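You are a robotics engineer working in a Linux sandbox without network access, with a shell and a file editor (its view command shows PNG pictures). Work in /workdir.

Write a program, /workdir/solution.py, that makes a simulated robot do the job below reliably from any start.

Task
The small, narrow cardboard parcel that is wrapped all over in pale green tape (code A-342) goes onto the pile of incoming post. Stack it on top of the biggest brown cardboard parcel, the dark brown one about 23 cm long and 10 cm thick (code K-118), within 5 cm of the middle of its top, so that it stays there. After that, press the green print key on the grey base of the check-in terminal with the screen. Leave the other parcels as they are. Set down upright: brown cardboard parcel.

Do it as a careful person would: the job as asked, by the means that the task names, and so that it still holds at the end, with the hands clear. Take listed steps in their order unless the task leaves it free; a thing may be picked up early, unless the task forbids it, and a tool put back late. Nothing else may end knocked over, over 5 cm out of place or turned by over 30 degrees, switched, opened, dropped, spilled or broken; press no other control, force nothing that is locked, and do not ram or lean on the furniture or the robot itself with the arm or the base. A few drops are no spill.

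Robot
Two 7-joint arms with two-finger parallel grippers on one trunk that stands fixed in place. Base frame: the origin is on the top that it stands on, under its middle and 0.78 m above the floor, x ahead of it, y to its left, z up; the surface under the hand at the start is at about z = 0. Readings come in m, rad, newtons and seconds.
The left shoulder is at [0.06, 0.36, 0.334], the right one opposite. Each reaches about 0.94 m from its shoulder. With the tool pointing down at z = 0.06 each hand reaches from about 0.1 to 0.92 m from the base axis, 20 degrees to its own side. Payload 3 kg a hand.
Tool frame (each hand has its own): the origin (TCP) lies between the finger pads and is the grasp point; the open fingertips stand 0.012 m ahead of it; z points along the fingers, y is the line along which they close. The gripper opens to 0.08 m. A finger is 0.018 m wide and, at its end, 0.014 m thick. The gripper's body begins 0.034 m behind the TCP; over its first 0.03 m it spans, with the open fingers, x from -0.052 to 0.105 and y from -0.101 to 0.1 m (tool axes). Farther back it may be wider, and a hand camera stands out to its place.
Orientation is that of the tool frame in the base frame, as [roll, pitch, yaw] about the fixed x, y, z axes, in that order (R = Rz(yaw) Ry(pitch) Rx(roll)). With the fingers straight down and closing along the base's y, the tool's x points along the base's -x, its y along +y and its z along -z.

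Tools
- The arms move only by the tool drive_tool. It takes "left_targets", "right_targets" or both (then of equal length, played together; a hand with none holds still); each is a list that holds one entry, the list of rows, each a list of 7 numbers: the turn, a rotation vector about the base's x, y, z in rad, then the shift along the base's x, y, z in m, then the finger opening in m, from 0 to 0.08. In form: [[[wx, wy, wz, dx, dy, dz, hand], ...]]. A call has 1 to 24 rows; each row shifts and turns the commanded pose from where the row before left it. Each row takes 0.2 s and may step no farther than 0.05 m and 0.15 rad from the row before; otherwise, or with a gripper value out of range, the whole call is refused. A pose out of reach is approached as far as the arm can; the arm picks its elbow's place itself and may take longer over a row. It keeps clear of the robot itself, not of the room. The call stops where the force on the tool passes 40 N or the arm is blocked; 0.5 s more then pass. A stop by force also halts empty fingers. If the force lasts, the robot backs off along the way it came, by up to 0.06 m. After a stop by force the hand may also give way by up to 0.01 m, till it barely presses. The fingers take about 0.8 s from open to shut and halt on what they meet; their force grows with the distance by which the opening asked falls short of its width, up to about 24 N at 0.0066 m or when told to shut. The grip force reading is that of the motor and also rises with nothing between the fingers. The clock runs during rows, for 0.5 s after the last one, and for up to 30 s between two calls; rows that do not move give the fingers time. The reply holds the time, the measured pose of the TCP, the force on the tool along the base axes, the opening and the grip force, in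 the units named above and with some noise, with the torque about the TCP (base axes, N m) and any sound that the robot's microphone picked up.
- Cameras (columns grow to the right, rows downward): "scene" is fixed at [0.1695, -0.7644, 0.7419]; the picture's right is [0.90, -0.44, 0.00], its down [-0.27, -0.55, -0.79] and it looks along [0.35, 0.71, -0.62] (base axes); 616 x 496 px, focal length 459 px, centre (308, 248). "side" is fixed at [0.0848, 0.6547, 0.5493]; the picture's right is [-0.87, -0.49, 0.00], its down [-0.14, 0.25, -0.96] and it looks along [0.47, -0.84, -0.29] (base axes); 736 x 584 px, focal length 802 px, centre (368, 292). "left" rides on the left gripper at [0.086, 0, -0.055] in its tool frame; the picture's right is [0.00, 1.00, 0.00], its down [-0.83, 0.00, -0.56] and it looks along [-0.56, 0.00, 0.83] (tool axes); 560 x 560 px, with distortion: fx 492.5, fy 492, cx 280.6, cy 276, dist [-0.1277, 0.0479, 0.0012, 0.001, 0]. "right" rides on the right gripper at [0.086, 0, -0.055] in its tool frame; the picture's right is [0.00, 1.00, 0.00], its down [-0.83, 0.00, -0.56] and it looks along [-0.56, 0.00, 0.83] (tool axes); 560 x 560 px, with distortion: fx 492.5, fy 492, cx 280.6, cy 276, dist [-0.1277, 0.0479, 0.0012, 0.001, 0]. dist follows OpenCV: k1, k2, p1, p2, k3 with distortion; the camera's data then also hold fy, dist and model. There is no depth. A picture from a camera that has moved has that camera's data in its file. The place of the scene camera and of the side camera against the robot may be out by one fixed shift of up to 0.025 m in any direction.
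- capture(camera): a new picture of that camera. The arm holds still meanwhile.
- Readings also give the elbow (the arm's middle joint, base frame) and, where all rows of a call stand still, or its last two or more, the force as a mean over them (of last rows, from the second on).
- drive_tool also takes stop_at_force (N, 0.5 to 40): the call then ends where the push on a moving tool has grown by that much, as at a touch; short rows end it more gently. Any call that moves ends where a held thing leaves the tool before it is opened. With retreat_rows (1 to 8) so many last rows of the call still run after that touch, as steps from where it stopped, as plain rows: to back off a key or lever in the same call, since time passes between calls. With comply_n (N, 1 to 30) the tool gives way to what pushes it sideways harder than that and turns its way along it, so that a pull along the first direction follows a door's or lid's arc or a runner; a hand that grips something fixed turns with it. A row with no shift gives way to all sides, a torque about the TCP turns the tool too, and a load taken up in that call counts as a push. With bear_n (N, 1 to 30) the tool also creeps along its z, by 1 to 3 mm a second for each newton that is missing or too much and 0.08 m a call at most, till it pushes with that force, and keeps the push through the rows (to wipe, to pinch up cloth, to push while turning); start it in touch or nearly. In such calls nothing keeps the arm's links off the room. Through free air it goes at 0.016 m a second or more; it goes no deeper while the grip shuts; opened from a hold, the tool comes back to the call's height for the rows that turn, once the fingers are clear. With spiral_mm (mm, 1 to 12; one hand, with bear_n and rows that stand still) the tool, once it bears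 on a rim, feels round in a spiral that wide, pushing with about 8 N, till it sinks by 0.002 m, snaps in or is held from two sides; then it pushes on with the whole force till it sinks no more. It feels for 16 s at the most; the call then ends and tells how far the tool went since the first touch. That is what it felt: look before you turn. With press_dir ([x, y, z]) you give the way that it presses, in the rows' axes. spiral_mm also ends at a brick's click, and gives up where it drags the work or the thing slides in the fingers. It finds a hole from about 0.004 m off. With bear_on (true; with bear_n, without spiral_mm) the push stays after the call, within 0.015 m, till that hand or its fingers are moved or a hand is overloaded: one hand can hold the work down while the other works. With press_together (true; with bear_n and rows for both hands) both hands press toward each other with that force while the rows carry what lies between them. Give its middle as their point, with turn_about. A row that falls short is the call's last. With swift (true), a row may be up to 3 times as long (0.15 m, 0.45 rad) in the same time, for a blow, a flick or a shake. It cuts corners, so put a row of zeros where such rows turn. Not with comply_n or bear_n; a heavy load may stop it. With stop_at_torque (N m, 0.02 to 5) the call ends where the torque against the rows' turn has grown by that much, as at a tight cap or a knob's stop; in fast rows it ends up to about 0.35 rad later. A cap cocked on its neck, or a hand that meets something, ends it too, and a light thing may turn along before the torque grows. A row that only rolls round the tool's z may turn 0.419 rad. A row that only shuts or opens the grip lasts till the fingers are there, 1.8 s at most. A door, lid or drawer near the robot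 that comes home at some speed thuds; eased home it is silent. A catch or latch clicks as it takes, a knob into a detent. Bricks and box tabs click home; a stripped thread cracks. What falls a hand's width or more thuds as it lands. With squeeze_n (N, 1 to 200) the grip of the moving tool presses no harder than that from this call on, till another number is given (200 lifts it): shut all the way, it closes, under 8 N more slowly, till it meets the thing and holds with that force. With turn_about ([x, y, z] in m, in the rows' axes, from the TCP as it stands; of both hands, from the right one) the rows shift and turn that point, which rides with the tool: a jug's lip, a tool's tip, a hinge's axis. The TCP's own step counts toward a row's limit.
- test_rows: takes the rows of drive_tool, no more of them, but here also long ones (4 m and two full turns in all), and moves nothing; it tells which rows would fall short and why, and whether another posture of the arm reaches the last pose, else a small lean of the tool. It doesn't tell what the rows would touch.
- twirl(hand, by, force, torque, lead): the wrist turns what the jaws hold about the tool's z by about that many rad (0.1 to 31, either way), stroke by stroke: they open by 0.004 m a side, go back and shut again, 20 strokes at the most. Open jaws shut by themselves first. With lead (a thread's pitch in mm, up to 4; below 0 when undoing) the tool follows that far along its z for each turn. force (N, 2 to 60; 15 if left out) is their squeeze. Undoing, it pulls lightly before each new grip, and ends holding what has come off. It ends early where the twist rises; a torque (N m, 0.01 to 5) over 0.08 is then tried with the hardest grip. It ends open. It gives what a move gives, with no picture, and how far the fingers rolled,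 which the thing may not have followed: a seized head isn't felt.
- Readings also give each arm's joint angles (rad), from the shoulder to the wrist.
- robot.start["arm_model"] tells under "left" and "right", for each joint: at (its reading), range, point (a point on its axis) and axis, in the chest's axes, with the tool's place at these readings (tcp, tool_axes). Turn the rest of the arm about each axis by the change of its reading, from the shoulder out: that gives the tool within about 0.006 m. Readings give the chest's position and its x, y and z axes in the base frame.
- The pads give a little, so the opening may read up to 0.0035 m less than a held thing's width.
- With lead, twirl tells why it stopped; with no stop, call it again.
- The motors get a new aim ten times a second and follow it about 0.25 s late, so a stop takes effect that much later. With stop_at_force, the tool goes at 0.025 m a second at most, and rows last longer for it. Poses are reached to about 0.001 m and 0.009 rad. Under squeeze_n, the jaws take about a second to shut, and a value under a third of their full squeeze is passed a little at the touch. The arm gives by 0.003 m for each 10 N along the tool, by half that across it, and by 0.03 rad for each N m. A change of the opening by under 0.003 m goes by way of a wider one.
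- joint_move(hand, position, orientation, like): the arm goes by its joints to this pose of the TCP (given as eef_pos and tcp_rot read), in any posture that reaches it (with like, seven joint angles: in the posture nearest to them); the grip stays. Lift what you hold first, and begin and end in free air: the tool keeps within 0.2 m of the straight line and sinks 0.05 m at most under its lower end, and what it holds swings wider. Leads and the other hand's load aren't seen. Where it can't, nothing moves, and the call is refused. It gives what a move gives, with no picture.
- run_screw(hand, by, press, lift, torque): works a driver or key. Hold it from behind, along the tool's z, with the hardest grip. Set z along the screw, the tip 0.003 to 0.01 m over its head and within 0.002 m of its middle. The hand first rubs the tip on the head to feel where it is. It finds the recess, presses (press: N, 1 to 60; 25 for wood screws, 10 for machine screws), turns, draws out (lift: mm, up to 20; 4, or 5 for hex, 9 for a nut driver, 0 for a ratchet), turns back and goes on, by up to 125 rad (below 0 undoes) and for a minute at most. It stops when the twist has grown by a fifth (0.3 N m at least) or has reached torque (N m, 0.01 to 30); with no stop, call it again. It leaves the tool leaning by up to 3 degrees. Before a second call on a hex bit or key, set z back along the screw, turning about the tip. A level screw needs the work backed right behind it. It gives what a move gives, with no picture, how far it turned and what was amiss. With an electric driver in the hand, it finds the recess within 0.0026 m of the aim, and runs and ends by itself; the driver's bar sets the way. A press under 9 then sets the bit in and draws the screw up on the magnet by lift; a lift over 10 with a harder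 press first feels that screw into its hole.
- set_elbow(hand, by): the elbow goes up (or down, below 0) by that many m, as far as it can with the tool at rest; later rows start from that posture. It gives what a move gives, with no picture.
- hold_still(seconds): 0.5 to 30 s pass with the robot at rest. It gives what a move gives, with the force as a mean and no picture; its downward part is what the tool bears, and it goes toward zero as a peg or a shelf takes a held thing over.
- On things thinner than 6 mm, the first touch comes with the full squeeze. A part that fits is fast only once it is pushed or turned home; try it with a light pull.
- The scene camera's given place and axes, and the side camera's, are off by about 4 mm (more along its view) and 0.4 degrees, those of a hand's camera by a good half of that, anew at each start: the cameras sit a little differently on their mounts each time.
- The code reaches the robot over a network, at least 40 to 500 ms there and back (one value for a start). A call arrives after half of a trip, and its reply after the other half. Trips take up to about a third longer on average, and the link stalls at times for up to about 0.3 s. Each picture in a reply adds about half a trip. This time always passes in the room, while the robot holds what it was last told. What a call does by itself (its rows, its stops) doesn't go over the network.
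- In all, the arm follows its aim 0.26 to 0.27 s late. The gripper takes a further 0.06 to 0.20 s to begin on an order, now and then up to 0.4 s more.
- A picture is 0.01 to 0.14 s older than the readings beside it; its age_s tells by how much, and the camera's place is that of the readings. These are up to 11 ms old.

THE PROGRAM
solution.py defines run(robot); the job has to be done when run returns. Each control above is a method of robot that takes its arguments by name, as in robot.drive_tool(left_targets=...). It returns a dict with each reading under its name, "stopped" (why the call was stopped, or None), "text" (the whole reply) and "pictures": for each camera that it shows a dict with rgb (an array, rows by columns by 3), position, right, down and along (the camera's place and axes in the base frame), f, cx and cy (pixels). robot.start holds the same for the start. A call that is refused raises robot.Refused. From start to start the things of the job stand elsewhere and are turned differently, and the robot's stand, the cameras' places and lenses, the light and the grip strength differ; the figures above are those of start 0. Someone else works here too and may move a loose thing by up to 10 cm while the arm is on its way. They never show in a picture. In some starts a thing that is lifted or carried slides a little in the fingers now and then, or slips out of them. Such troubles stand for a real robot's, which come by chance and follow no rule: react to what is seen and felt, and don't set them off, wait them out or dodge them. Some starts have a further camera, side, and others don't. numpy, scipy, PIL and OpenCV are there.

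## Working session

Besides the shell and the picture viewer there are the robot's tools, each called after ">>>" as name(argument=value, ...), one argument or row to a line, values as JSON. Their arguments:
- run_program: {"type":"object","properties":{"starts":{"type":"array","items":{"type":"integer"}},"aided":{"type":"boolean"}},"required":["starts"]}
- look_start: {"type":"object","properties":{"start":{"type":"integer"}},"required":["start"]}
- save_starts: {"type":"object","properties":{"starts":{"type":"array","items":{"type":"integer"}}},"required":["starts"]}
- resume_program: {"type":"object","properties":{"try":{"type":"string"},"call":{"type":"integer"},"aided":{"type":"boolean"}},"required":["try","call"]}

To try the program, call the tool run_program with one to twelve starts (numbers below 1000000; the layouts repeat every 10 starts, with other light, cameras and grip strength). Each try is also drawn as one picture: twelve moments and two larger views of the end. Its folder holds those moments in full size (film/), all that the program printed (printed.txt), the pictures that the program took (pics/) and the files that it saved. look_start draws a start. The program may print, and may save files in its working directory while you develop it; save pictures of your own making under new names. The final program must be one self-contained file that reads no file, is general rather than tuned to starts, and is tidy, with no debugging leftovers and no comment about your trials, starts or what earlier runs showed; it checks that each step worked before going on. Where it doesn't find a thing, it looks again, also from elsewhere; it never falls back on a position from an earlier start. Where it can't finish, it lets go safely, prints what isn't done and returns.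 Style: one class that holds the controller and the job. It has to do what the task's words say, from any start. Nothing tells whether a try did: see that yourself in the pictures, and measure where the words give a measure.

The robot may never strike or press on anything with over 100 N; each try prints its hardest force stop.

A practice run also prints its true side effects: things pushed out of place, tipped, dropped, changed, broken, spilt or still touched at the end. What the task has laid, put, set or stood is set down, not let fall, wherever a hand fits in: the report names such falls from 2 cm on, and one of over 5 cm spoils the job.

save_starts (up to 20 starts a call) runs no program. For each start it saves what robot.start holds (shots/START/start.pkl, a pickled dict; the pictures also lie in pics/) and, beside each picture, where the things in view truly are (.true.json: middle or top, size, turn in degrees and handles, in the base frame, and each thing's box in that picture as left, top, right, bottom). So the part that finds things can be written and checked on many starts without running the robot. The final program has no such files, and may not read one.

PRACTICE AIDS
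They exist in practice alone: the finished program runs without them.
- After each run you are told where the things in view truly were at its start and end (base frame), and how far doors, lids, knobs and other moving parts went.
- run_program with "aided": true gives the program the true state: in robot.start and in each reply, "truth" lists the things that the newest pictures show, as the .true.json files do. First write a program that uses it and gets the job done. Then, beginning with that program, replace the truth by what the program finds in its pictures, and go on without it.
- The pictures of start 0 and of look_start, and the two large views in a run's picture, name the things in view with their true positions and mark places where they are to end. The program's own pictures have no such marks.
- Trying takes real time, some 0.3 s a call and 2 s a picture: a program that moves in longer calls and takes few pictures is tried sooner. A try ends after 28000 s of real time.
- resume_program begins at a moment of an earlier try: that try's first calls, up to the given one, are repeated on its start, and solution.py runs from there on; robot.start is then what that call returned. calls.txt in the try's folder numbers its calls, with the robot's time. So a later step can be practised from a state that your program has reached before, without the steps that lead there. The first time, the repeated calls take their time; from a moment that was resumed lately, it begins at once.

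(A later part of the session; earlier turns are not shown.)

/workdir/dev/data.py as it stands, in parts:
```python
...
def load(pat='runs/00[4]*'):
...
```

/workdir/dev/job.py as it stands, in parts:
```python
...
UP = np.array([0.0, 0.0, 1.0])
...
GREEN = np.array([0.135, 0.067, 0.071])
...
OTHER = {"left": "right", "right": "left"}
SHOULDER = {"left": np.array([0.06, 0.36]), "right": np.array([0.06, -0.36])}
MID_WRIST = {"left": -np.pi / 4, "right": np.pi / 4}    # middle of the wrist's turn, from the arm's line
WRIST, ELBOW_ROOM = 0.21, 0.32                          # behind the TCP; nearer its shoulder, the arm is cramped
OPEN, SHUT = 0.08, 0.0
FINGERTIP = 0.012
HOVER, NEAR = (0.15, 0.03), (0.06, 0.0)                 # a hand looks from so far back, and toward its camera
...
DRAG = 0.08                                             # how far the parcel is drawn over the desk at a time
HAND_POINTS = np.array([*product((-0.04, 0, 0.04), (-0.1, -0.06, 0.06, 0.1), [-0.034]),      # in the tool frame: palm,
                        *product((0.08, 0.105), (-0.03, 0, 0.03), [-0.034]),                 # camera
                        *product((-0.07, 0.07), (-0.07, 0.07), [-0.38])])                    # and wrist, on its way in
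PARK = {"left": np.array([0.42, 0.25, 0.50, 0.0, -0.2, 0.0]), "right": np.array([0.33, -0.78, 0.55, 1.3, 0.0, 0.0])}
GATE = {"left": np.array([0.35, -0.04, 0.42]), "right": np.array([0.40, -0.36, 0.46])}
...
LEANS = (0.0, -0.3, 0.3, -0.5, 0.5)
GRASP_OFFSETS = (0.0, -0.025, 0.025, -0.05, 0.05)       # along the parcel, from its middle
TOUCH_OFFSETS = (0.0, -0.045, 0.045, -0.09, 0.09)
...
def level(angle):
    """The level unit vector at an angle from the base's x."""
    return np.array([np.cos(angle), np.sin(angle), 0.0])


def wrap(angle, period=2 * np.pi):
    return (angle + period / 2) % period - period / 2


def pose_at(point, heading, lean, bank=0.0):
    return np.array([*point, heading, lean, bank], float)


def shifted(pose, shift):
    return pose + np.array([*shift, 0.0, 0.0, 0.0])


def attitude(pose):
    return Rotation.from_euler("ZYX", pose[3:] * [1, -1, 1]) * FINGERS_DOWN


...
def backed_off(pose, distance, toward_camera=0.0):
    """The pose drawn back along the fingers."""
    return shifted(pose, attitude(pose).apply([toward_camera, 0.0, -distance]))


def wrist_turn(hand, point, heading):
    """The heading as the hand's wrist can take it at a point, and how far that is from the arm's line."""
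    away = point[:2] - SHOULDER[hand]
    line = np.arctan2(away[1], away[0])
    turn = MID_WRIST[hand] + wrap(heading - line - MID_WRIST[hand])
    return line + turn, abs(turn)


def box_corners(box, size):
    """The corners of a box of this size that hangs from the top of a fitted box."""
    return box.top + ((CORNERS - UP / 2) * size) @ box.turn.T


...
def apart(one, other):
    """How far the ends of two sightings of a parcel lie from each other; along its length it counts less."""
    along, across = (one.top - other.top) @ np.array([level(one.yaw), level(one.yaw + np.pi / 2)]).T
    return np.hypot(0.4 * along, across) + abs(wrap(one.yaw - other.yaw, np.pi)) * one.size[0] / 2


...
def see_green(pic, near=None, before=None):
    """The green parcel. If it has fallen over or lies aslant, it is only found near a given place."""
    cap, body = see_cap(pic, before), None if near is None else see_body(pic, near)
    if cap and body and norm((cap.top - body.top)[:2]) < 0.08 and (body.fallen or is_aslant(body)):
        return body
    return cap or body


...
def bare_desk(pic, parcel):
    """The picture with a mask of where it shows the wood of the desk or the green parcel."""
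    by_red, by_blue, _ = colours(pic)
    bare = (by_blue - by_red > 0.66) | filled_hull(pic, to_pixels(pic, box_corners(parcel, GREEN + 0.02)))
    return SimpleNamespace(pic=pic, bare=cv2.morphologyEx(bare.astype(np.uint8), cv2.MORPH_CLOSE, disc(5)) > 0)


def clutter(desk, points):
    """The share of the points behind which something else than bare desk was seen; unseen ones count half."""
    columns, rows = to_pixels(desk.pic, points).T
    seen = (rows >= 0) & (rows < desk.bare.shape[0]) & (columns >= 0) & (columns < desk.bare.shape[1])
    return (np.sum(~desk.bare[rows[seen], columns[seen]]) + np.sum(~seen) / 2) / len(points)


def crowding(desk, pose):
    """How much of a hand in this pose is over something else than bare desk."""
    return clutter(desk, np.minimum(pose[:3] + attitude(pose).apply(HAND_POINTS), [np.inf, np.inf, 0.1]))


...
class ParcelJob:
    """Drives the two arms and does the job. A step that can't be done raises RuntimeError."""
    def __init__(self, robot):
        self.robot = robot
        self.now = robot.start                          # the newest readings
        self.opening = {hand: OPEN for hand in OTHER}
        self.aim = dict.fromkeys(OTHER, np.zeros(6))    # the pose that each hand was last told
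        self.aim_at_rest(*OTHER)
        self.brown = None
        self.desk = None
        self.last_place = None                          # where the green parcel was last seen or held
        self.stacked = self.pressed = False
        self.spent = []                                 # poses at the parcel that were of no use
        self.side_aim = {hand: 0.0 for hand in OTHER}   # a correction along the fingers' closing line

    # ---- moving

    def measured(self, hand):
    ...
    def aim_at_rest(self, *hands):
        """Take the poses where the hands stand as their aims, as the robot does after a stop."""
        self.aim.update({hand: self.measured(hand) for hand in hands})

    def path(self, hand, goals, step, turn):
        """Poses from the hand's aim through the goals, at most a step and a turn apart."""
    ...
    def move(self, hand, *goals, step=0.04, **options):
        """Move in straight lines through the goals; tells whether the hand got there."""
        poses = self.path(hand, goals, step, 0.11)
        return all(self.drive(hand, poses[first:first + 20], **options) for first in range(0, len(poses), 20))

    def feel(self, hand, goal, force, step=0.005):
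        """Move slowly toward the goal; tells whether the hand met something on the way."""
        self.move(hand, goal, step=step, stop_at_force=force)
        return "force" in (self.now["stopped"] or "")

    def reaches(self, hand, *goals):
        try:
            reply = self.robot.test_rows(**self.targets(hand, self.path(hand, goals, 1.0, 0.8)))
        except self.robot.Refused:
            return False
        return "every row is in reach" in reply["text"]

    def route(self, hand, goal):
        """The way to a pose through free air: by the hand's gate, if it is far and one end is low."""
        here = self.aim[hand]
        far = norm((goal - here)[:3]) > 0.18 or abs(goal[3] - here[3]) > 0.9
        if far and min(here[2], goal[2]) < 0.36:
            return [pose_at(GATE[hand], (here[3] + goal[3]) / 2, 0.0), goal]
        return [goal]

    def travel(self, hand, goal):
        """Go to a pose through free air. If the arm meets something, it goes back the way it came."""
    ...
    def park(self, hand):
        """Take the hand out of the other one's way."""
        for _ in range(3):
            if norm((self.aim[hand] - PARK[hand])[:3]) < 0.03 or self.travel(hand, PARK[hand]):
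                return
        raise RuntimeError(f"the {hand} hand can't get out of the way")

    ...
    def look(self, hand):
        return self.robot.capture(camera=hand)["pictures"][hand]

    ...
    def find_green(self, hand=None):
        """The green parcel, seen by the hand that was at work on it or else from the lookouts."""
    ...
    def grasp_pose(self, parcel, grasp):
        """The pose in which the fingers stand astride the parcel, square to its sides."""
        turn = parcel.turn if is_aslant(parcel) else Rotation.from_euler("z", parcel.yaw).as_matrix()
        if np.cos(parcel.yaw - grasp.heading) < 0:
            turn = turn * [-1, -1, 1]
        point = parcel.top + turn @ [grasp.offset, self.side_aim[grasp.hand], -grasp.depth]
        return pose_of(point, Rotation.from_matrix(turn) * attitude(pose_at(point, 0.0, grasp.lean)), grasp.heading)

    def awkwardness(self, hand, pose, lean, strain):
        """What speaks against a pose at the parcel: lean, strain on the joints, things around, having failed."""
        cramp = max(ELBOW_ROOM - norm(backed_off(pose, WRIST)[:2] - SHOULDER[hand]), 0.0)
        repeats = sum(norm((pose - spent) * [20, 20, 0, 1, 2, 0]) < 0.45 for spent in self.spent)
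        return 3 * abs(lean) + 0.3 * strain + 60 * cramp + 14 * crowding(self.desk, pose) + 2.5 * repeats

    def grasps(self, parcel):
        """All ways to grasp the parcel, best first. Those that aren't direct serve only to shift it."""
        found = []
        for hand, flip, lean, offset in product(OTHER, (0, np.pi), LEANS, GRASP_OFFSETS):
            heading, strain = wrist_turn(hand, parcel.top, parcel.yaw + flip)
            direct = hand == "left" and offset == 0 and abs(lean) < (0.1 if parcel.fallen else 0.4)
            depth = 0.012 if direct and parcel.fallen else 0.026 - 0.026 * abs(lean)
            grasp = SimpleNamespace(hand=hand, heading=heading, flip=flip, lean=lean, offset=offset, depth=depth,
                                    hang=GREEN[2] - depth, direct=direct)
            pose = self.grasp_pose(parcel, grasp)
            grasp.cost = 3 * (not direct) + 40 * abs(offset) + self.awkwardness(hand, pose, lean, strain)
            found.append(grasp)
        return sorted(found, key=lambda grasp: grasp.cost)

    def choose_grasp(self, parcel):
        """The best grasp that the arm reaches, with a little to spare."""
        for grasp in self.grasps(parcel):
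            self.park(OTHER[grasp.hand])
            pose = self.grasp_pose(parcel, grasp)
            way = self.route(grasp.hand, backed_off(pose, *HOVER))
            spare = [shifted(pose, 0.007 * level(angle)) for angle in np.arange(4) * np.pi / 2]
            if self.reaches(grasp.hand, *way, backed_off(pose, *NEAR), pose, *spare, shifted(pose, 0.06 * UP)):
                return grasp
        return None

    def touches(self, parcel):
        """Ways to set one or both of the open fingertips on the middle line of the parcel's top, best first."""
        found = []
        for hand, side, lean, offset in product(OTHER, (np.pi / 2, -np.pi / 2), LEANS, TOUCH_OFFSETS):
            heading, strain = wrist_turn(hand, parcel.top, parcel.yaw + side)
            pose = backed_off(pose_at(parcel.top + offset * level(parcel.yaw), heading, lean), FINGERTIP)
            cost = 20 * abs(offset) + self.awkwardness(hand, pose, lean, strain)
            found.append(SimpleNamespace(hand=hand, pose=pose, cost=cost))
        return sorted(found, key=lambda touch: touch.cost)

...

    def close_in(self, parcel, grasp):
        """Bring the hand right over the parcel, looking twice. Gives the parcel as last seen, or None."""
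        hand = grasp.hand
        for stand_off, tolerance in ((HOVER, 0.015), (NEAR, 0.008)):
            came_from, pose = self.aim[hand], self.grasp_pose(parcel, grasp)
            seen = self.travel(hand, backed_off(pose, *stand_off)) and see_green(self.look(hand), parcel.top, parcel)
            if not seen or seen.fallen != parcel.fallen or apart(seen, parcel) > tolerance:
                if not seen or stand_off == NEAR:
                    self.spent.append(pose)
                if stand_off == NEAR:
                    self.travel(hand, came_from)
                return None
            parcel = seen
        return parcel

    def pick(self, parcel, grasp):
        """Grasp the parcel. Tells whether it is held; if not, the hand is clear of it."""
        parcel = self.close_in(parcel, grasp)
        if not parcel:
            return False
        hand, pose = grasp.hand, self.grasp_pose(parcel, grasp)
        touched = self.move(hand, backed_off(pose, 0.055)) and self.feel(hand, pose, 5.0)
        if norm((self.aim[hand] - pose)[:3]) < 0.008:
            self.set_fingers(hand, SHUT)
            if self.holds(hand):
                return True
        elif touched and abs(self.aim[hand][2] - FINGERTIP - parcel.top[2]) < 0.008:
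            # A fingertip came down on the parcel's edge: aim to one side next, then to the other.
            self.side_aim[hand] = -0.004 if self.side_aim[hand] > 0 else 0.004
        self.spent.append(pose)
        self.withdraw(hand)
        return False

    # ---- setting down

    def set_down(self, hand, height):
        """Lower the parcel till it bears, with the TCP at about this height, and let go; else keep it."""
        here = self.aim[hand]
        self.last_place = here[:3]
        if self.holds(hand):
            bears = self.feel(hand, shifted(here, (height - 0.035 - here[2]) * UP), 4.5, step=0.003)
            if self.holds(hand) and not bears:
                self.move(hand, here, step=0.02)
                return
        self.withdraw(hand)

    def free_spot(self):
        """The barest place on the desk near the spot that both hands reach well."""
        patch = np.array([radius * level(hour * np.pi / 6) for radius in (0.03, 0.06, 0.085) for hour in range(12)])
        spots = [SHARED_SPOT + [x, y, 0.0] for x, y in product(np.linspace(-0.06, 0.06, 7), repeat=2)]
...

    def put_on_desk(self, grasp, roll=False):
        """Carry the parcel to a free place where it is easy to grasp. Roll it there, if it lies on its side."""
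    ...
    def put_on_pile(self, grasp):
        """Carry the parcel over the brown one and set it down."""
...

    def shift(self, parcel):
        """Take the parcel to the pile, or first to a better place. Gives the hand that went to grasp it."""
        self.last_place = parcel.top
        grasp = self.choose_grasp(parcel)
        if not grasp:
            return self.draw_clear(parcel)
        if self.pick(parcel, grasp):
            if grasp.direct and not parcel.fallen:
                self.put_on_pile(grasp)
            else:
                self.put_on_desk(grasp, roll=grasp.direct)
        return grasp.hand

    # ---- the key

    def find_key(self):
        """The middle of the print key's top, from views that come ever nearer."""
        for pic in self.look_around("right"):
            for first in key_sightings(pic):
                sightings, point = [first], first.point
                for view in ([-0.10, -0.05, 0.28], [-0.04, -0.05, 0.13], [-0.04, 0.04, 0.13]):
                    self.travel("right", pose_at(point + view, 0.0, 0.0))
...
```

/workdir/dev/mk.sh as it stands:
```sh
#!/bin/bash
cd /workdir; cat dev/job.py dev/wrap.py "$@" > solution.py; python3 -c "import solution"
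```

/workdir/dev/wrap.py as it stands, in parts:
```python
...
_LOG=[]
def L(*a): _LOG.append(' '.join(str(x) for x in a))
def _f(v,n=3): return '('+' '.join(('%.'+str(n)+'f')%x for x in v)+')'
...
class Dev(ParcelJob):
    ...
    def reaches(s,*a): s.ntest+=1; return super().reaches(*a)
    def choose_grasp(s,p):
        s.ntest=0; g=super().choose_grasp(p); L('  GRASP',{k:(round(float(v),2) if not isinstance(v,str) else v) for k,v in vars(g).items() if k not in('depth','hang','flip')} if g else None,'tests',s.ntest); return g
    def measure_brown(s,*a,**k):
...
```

View /workdir/dev/v.png

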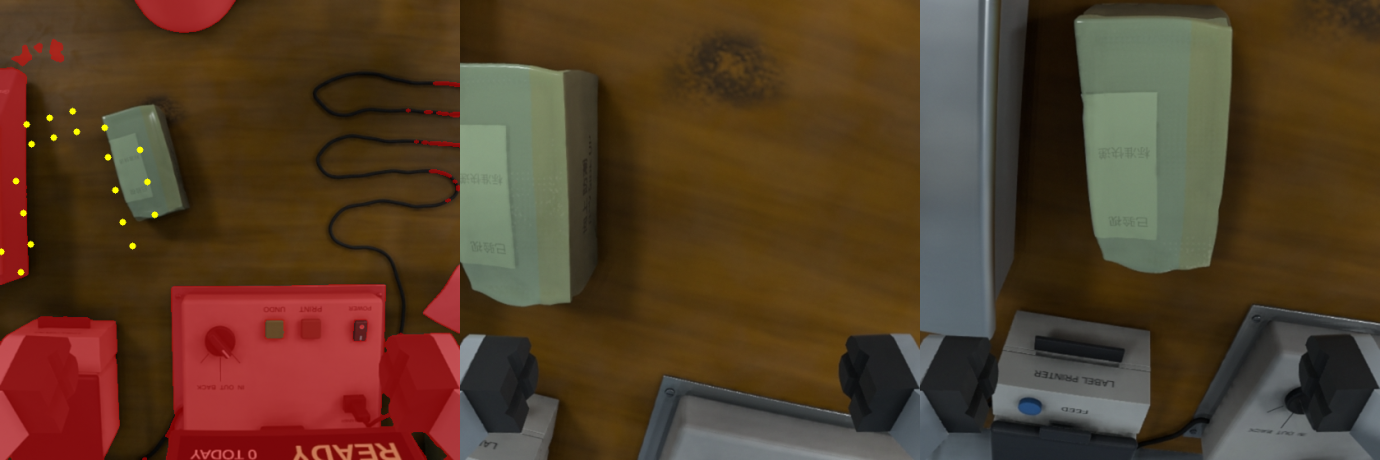

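```bash
cd /workdir; python3 - <<'E'
s=open('dev/job.py').read()
def rep(a,b):
    global s
    assert s.count(a)==1,(s.count(a),a)
    s=s.replace(a,b)
rep('''WRIST, ELBOW_ROOM = 0.21, 0.32                          # behind the TCP; nearer its shoulder, the arm is cramped
''','''ARM_ROOM = ((0.21, 0.32), (0.50, 0.40))                 # so far behind the TCP, so far off the shoulder's axis
''')
rep('''HAND_POINTS = np.array([*product((-0.04, 0, 0.04), (-0.1, -0.06, 0.06, 0.1), [-0.034]),      # in the tool frame: palm,
                        *product((0.08, 0.105), (-0.03, 0, 0.03), [-0.034]),                 # camera
                        *product((-0.07, 0.07), (-0.07, 0.07), [-0.38])])                    # and wrist, on its way in
''','''PALM = np.array([*product((-0.04, 0, 0.04), (-0.1, -0.06, 0.06, 0.1), [-0.034])])       # points in the tool frame
HAND = np.array([*PALM, *product((0.08, 0.105), (-0.03, 0, 0.03), [-0.034]),            # with the camera
                 *product((-0.07, 0.07), (-0.07, 0.07), [-0.38])])                      # and the wrist, on its way in
''')
rep('''def crowding(desk, pose):
    """How much of a hand in this pose is over something else than bare desk."""
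    return clutter(desk, np.minimum(pose[:3] + attitude(pose).apply(HAND_POINTS), [np.inf, np.inf, 0.1]))
''','''def crowding(desk, pose, part):
    """How much of a part of the hand is, in this pose, over something else than bare desk."""
    return clutter(desk, np.minimum(pose[:3] + attitude(pose).apply(part), [np.inf, np.inf, 0.1]))
''')
rep('''def box_corners(box, size):''','''def cramp(hand, pose):
    """How much room (m) the arm lacks in a pose: there its elbow is bent to the limit or its wrist is straight."""
    return max(0.0, *(room - norm(backed_off(pose, back)[:2] - SHOULDER[hand]) for back, room in ARM_ROOM))


def box_corners(box, size):''')
rep('''        self.side_aim = {''','''        self.blocked = []                               # places of the parcel where a grasping hand met something
        self.side_aim = {''')
rep('''    def feel(self, hand, goal, force, step=0.005):
        """Move slowly toward the goal; tells whether the hand met something on the way."""
        self.move(hand, goal, step=step, stop_at_force=force)
''','''    def feel(self, hand, goal, force):
        """Move slowly toward the goal; tells whether the hand met something on the way."""
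        self.move(hand, goal, step=0.003, stop_at_force=force)
''')
rep("* UP), 4.5, step=0.003)","* UP), 4.5)")
a=s.index("    def awkwardness(self"); b=s.index("    def close_in(self")
s=s[:a]+'''    def awkwardness(self, hand, pose, lean, strain):
        """What speaks against a pose at the parcel: lean, strain on the joints, things around, having failed."""
        repeats = sum(norm((pose - spent) * [20, 20, 0, 1, 2, 0]) < 0.45 for spent in self.spent)
        joints = 0.3 * strain + 60 * cramp(hand, pose)
        return 3 * abs(lean) + joints + 14 * crowding(self.desk, pose, HAND) + 2.5 * repeats

    def grasps(self, parcel):
        """All ways to grasp the parcel, with a little reach to spare. Those that aren't direct only shift it."""
        blocked = any(norm(parcel.top - place) < 0.03 for place in self.blocked)
        for hand, flip, lean, offset in product(OTHER, (0, np.pi), LEANS, GRASP_OFFSETS):
            heading, strain = wrist_turn(hand, parcel.top, parcel.yaw + flip)
            direct = hand == "left" and offset == 0 and abs(lean) < (0.1 if parcel.fallen else 0.4)
            depth = 0.012 if direct and parcel.fallen else 0.026 - 0.026 * abs(lean)
            grasp = SimpleNamespace(hand=hand, heading=heading, flip=flip, lean=lean, offset=offset, depth=depth,
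                                    hang=GREEN[2] - depth, direct=direct, act=self.carry)
            pose = self.grasp_pose(parcel, grasp)
            hemmed_in = blocked or (not direct and crowding(self.desk, pose, PALM) > 0.15)
            grasp.cost = 3 * (not direct) + 14 * hemmed_in + 40 * abs(offset)
            grasp.cost += self.awkwardness(hand, pose, lean, strain)
            spare = [shifted(pose, 0.007 * level(angle)) for angle in np.arange(4) * np.pi / 2]
            grasp.way = [backed_off(pose, *HOVER), backed_off(pose, *NEAR), pose, *spare, shifted(pose, 0.06 * UP)]
            yield grasp

    def drags(self, parcel):
        """All ways to draw the parcel toward a free place, with one or both open fingertips on its top."""
        pull = (self.free_spot() - parcel.top) * [1, 1, 0]
        if norm(pull) < 0.03 or parcel.top[2] > GREEN[2] + 0.03:
            return
        pull *= DRAG / max(norm(pull), DRAG)
        for hand, side, lean, offset in product(OTHER, (np.pi / 2, -np.pi / 2), LEANS, TOUCH_OFFSETS):
            heading, strain = wrist_turn(hand, parcel.top, parcel.yaw + side)
            pose = backed_off(pose_at(parcel.top + offset * level(parcel.yaw), heading, lean), FINGERTIP)
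            cost = 10 + 20 * abs(offset) + self.awkwardness(hand, pose, lean, strain)
            below = shifted(pose, -0.012 * UP)
            way = [backed_off(pose, *HOVER), shifted(pose, 0.025 * UP), below, shifted(below, pull)]
            yield SimpleNamespace(hand=hand, pull=pull, cost=cost, way=way, act=self.draw_clear)

    def choose(self, parcel):
        """The least awkward grasp or drag that its arm reaches."""
        for option in sorted([*self.grasps(parcel), *self.drags(parcel)], key=lambda option: option.cost):
            self.park(OTHER[option.hand])
            if self.reaches(option.hand, *self.route(option.hand, option.way[0]), *option.way[1:]):
                return option
        raise RuntimeError("no hand can get at the green parcel where it stands")

    def draw_clear(self, parcel, drag):
        """Draw the parcel by its top out of a corner where it can't be grasped well."""
        hand, (hover, above, below, _) = drag.hand, drag.way
        self.spent.append(below)
        if not self.travel(hand, hover):
            return
        seen = see_green(self.look(hand), parcel.top, parcel)
        if seen and apart(seen, parcel) > 0.015:
            return
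        if self.move(hand, above, step=0.02) and self.feel(hand, below, 4.0):
            here = self.aim[hand]
            self.move(hand, *[here] * 6, shifted(here, drag.pull), step=0.006, bear_n=8.0, press_dir=[0, 0, -1])
        self.move(hand, shifted(self.aim[hand], 0.025 * UP), step=0.005)
        self.aim_at_rest(hand)
        self.move(hand, backed_off(self.aim[hand], *HOVER))

'''+s[b:]
rep('''        elif touched and abs(self.aim[hand][2] - FINGERTIP - parcel.top[2]) < 0.008:
            # A fingertip came down on the parcel's edge: aim to one side next, then to the other.
            self.side_aim[hand] = -0.004 if self.side_aim[hand] > 0 else 0.004
''','''        elif touched and abs(self.aim[hand][2] - FINGERTIP - parcel.top[2]) < 0.008:
            # A fingertip came down on the parcel's edge: aim to one side next, then to the other.
            if self.side_aim[hand] < 0:
                self.blocked.append(parcel.top)
            self.side_aim[hand] = -0.004 if self.side_aim[hand] > 0 else 0.004
        elif self.now["stopped"]:
            self.blocked.append(parcel.top)
''')
a=s.index("    def shift(self, parcel)"); b=s.index("    # ---- the key")
s=s[:a]+'''    def carry(self, parcel, grasp):
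        """Take the parcel to the pile, or first to a better place on the desk."""
        if self.pick(parcel, grasp):
            if grasp.direct and not parcel.fallen:
                self.put_on_pile(grasp)
            else:
                self.put_on_desk(grasp, roll=grasp.direct)

'''+s[b:]
rep('''                self.pressed = False
                hand = self.shift(parcel)
''','''                self.pressed = False
                self.last_place = parcel.top
                option = self.choose(parcel)
                option.act(parcel, option)
                hand = option.hand
''')
open('dev/job.py','w').write(s)
w=open('dev/wrap.py').read()
w=w.replace("def choose_grasp(s,p):","def choose(s,p):").replace("super().choose_grasp(p); L('  GRASP',","super().choose(p); L('  GRASP' if hasattr(g,'depth') else '  GRASP(drag) '+_f(g.way[2],2),").replace("('depth','hang','flip')","('depth','hang','flip','way','act','pull')")
open('dev/wrap.py','w').write(w)
E
awk 'length>120' dev/job.py; python3 -m pyflakes dev/job.py 2>/dev/null
cat > dev/opt.py <<'E'
import sys,pickle,glob,time,numpy as np
sys.path.insert(0,'dev')
import job as J
from types import SimpleNamespace as S
def top(d,at=None,n=3):
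    sh=pickle.load(open(d+'/shots.pkl','rb'))
    pic=next(s[2] for s in sh if s[0]=='look_around' and s[1]=='right'); p=J.see_green(pic)
    j=J.ParcelJob.__new__(J.ParcelJob); j.desk=J.bare_desk(pic,p); j.spent=[]; j.blocked=[]; j.side_aim={'left':0,'right':0}
    if at: p.top=np.array([*at[:2],.071]); p.yaw=np.radians(at[2]+90)
    t=time.process_time(); o=sorted([*j.grasps(p),*j.drags(p)],key=lambda o:o.cost); t=time.process_time()-t
    def f(o): return ('%s h%.1f l%.1f o%.3f %.1f'%(o.hand[0],o.heading,o.lean,o.offset,o.cost)) if hasattr(o,'depth') else 'DRAG %s h%.1f l%.1f %.1f'%(o.hand[0],o.way[2][3],o.way[2][4],o.cost)
    return p,o,f,t
if __name__=='__main__':
    for d,at in [('039_start2000',None),('039_start2000',(.344,-.5,-78)),('039_start2000',(.34,-.47,-78)),('039_start2000',(.34,-.45,-78)),('039_start2000',(.257,-.428,-75)),('039_start2000',(.41,-.42,-75)),('039_start2010',None),('039_start2020',None),('039_start2030',None)]:
        p,o,f,t=top('runs/'+d,at); print(d[-4:],at,'%.2fs'%t,' | '.join(f(x) for x in [x for x in o if x.hand=='right'][:4]))
    for d in ['039_start2001','039_start2011']:
        p,o,f,t=top('runs/'+d); print(d[-4:],[(i,f(x)) for i,x in enumerate(o) if hasattr(x,'depth') and x.hand=='left' and x.lean==.3 and x.offset==-.05 and abs(x.heading+1.19)<.1],next((i,f(x)) for i,x in enumerate(o) if not hasattr(x,'depth')))
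E
python3 dev/opt.py
```

```text
2000 None 0.28s r h0.3 l-0.3 o0.000 4.7 | r h0.3 l-0.5 o0.000 5.3 | r h3.4 l0.3 o0.000 5.6 | r h0.3 l-0.3 o0.025 5.7
2000 (0.344, -0.5, -78) 0.26s DRAG r h-1.4 l-0.3 14.0 | DRAG r h-1.4 l-0.3 14.6 | DRAG r h-1.4 l-0.5 15.2 | DRAG r h-1.4 l-0.5 15.3
2000 (0.34, -0.47, -78) 0.26s DRAG r h-1.4 l-0.3 12.5 | DRAG r h-1.4 l-0.3 12.7 | DRAG r h-1.4 l-0.5 13.7 | DRAG r h-1.4 l-0.5 13.7
2000 (0.34, -0.45, -78) 0.28s r h0.2 l-0.3 o0.025 7.0 | r h3.4 l0.3 o-0.025 7.9 | r h0.2 l-0.3 o0.050 8.0 | r h0.2 l-0.5 o0.025 8.2
2000 (0.257, -0.428, -75) 0.28s r h0.3 l-0.5 o0.025 6.3 | r h0.3 l-0.5 o0.000 6.7 | r h0.3 l-0.3 o0.050 6.8 | r h0.3 l-0.3 o0.025 7.2
2000 (0.41, -0.42, -75) 0.28s r h0.3 l-0.3 o0.000 5.3 | r h0.3 l0.0 o0.000 5.8 | r h0.3 l-0.3 o-0.025 6.3 | r h0.3 l-0.3 o0.025 6.3
2010 None 0.16s r h0.3 l-0.3 o0.000 4.7 | r h0.3 l-0.5 o0.000 5.3 | r h3.4 l0.3 o0.000 5.6 | r h0.3 l-0.3 o0.025 5.7
2020 None 0.16s r h0.3 l-0.3 o0.000 4.7 | r h0.3 l-0.5 o0.000 5.3 | r h3.4 l0.3 o0.000 5.6 | r h0.3 l-0.3 o0.025 5.7
2030 None 0.19s r h0.3 l-0.3 o0.000 4.7 | r h0.3 l-0.5 o0.000 5.3 | r h3.4 l0.3 o0.000 5.6 | r h0.3 l-0.3 o0.025 5.7
2001 [(14, 'l h-1.2 l0.3 o-0.050 7.5')] (17, 'DRAG l h-2.8 l0.0 10.4')
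2011 [(10, 'l h-1.2 l0.3 o-0.050 7.5')] (13, 'DRAG l h-2.8 l0.0 10.4')
```

```bash
cd /workdir; grep -n capture runs/039_start2000/calls.txt | sed -n '4,9p' | tr '\n' ';'; cat dev/dragx.py | head -30; bash dev/mk.sh; cat > dev/sum3.sh <<'E'
#!/bin/bash
cd /workdir; for d in runs/$1_*; do echo "== $d $(tail -1 $d/printed.txt | cut -c1-150 | sed 's/Done: the.*/ok/')"; grep -E "TRUE [gb]|GRASP|STOP|NONE|FALLEN|ASLANT|Error|SHORT|PLACED" $d/log.txt | grep -v -E "^ *[0-9.]+ (set_down|press_key).*(click|as much as)|SHORT of \([0-9. -]{12,14}0.(2[45]|0[0-3])|TRUE g \[0.6[0-9]*, [0-9.]+, 0.3|TRUE b \[0.607" | sed -E "s/'(hand|heading|lean|offset|direct|cost)': //g; s/ T \([^)]*\)//; s/ miss \([^)]*\)//; s/stopped in row//; s/the force on the tool changed by as much as was asked/force/; s/the held thing left the tool/SLIP/; s/; the commanded.*//; s/misfit //; s/ fill [0-9.]+//; s/ERR along/E/; s/ lat / /; s/ z / /; s/ yaw .*//;s/ tests.*//" | awk '/SLIP/{print $1,$2,"SLIP"; s=1; next} s&&/SHORT/{s=0; next} {s=0; print}' | uniq -c | sed -E 's/^ +1 +/ /; s/^ +/ /' | cut -c1-${2:-150}; done
E
```

```text
10:10 17.7 s capture;25:25 31.2 s capture;27:27 33.3 s capture;29:29 35.6 s capture;42:42 49.9 s capture;44:44 52.1 s capture;
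# experiment: draw the parcel with each kind of touch, then do the job
class Dev2(Dev):
    want=None
    def touches(s,p):
        ts=super().touches(p)
        if s.want is None: return ts
        h,le,off=s.want
        return [t for t in ts if t.hand==h and abs(abs(t.pose[4])-le)<.01 and abs(norm(backed_off(t.pose,-FINGERTIP)[:3]-p.top)-off)<.01]
    def free_spot(s): return s.spot if s.want else super().free_spot()
    def work(s):
        hand=None
        for s.want,spot in ((('left',0,.09),(.30,-.18)),(('left',.5,.045),(.24,-.24)),(('left',.5,.09),(.33,-.24)),(('right',.5,.09),(.3,-.16)),(('left',.3,0),(.24,-.2)),(('left',0,.045),(.19,-.23))):
            s.spot=np.array([*spot,0]); p=s.find_green(hand); s.last_place=p.top; L('WANT',s.want,spot)
            try: hand=s.draw_clear(p)
            except RuntimeError as e: L(e); hand=None
        s.want=None; super().work()
Dev=Dev2
```

>>> resume_program(
  try="runs/039_start2000",
  call=29,
  aided=true,
)

```text
start 2000: the program ran to its end; ended at 315 s after 195 calls; force stops 0; side effects: none; picture: runs/040_start2000/film.png
truly, at the start (base frame, m): cardboard parcel middle [0.32, -0.404, 0.036], turned -75.0 degrees; cardboard parcel middle [0.607, 0.177, 0.196], turned -105.0 degrees; print key middle [0.532, -0.195, 0.049], slid to -0.0 (shut 0.0, open 0.003); feed key middle [0.555, -0.55, 0.08], slid to -0.0 (shut 0.0, open 0.003); printer lid middle [0.639, -0.52, 0.085], turned to -0.0 degrees (shut 0.0, open 105.0); parcel terminal plug middle [0.77, -0.43, 0.16], turned -90.0 degrees; mode dial middle [0.548, -0.312, 0.054], turned to -40.0 degrees (shut -40.0, open 40.0); label printer middle [0.61, -0.52, 0.039], turned -90.0 degrees; parcel scale middle [0.345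, -0.69, 0.19], turned -90.0 degrees
truly, at the end (base frame, m): cardboard parcel middle [0.602, 0.176, 0.274], turned -105.0 degrees; cardboard parcel middle [0.607, 0.177, 0.196], turned -106.0 degrees; print key middle [0.532, -0.195, 0.049], slid to -0.0 (shut 0.0, open 0.003); large padded mailer middle [0.584, 0.204, 0.122], turned -95.0 degrees; padded mailer middle [0.609, 0.172, 0.118], turned -95.0 degrees; dark mailing bag middle [0.52, 0.256, 0.087], turned -74.0 degrees
truly, parts that move: print key slides from 0 (shut) to 3 (open) mm: -0 at the start, -0 to 3 on the way, -0 at the end; feed key slides from 0 (shut) to 3 (open) mm: -0 at the start, -0 to -0 on the way, -0 at the end; printer lid turns from 0 (shut) to 105 (open) degrees: -0 at the start, -0 to -0 on the way, -0 at the end; mode dial turns from -40 (shut) to 40 (open) degrees: -40 at the start, -40 to -40 on the way, -40 at the end; undo key slides from 0 (shut) to 3 (open) mm: -0 at the start, -0 to -0 on the way, -0 at the end; terminal power switch turns from -12 (shut) to 12 (open) degrees: 12 at the start, 12 to 12 on the way, 12 at the end; parcel scale tare button slides from 0 (shut) to 2 (open) mm: -0 at the start, -0 to -0 on the way, -0 at the end
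Done: the green parcel stands on the brown one and the print key was pressed.
```

```bash
cd /workdir; cp dev/job_v5.py solution.py; n=$(ls runs | tail -1 | cut -d_ -f1); bash dev/sum3.sh $n; grep draw_clear runs/${n}_*/log.txt | cut -c1-150
```

```text
== runs/040_start2000 ok
 TRUE g [0.344, -0.5, 0.036] -78.0 0
 GRASP(drag) (0.35 -0.51 0.07 -1.34 -0.30 0.00) {'right', 14.35}
 73.8 draw_clear r 13 (0.348 -0.507 0.086) w 0.0802 F (0.1 -0.3 0.4) q (-0.6 0.0 0.1 2.8 0.4 0.6 0.4) STOP  10 (right hand): force
 SHORT of (0.346 -0.506 0.070 -1.344 -0.300 0.000) at (0.348 -0.507 0.086 -1.346 -0.306 0.001) 
 TRUE g [0.34, -0.431, 0.036] -74.0 0
 GRASP {'right', 0.28, -0.5, 0.0, 0.0, 5.29}
 112.9 put_on_desk SLIP
 TRUE g [0.361, -0.428, 0.036] -75.0 0
 GRASP {'right', 0.27, -0.5, 0.0, 0.0, 5.28}
 148.2 put_on_desk SLIP
 TRUE g [0.383, -0.42, 0.036] -77.0 0
 GRASP {'right', 0.24, -0.3, 0.0, 0.0, 5.3}
 182.1 put_on_desk SLIP
 TRUE g [0.392, -0.415, 0.036] -74.0 0
 GRASP {'right', 0.29, -0.3, 0.0, 0.0, 4.68}
 TRUE g [0.321, -0.239, 0.036] -74.0 0
 GRASP {'left', 0.29, 0.0, 0.0, 1.0, 0.44}
 TRUE g [0.602, 0.176, 0.274] -105.0 3
 64.4 draw_clear r 13 (0.401 -0.360 0.461) w 0.0802 F (-0.2 -0.8 0.5) T (-0.04 0.00 0.01) q (-0.2 -0.7 0.2 2.4 0.1 1.5 -0.1) miss (1 -0 1 -5 -9 -4) 
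 67.9 draw_clear r 13 (0.350 -0.522 0.237) w 0.0802 F (0.4 -0.4 1.1) T (-0.02 -0.01 0.04) q (-0.7 -0.4 0.0 2.7 0.3 1.1 0.6) miss (1 -1 2 -5 -4 -2) 
  look r draw_clear #4
 71.0 draw_clear r 7 (0.346 -0.507 0.108) w 0.0802 F (0.3 -0.1 0.0) T (0.01 0.00 -0.02) q (-0.6 -0.1 0.1 2.8 0.4 0.6 0.5) miss (1 -1 0 -1 -7 -2) 
 73.8 draw_clear r 13 (0.348 -0.507 0.086) w 0.0802 F (0.1 -0.3 0.4) T (-0.01 -0.01 0.02) q (-0.6 0.0 0.1 2.8 0.4 0.6 0.4) miss (2 -1 15 -1 -6 1) STOP
 78.7 draw_clear r 20 (0.342 -0.428 0.085) w 0.0802 F (1.5 -4.4 9.2) T (-0.17 0.09 0.09) q (-0.4 -0.1 0.2 2.9 0.6 0.5 0.5) miss (2 -1 -0 -2 6 0) 
 80.7 draw_clear r 6 (0.341 -0.427 0.108) w 0.0802 F (0.0 0.1 -0.9) T (0.01 0.02 0.03) q (-0.5 -0.2 0.2 2.9 0.6 0.6 0.6) miss (0 1 -3 -2 6 0) 
 82.3 draw_clear r 4 (0.344 -0.443 0.259) w 0.0802 F (0.0 0.2 -0.5) T (0.02 0.01 0.01) q (-0.5 -0.6 0.1 2.8 0.3 1.1 0.7) miss (-0 -1 -1 0 -6 -4) 
```

```bash
cd /workdir; cat > dev/corner.py <<'E'
# experiment: slide the parcel to an awkward place within 10 cm, then do the job afresh
class Dev2(Dev):
    spot=None
    def free_spot(s): return s.spot if s.spot is not None else super().free_spot()
    def grasps(s,p): return [] if s.spot is not None else super().grasps(p)
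    def work(s):
        p=s.find_green(); rng=np.random.default_rng(int(s.robot.start['pictures']['left']['rgb'].sum())%100000)
        foot=np.array([a*level(p.yaw)+b*level(p.yaw+np.pi/2) for a in np.linspace(-.075,.075,7) for b in np.linspace(-.042,.042,5)])
        best=None
        for _ in range(300):
            q=p.top*[1,1,0]+rng.uniform(.05,.10)*level(rng.uniform(-np.pi,0.3))
            if clutter(s.desk,q+foot+.03*UP)<.01 and norm(q[:2]-SHOULDER['right'])>.15:
                pose=pose_at(q+.045*UP,p.yaw,0); c=crowding(s.desk,pose,PALM)+.3*cramp('right',pose)+rng.uniform(0,.25)
                if best is None or c>best[0]: best=(c,q)
            if _>25 and best: break
        s.spot=best[1] if best else None
        for _ in range(3):
            if s.spot is None or norm((p.top-s.spot)[:2])<.031: break
            try: o=s.choose(p)
            except RuntimeError: break
            o.act(p,o); s.last_place=p.top; p=s.find_green(o.hand)
        _LOG.clear(); L('PLACED',_f(p.top),'%.0f'%np.degrees(p.yaw),'for',_f(s.spot) if s.spot is not None else None)
        s.spot=None; s.spent=[]; s.blocked=[]; s.last_place=None; super().work()
Dev=Dev2
E
bash dev/mk.sh dev/corner.py
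```

```text
(no output)
```

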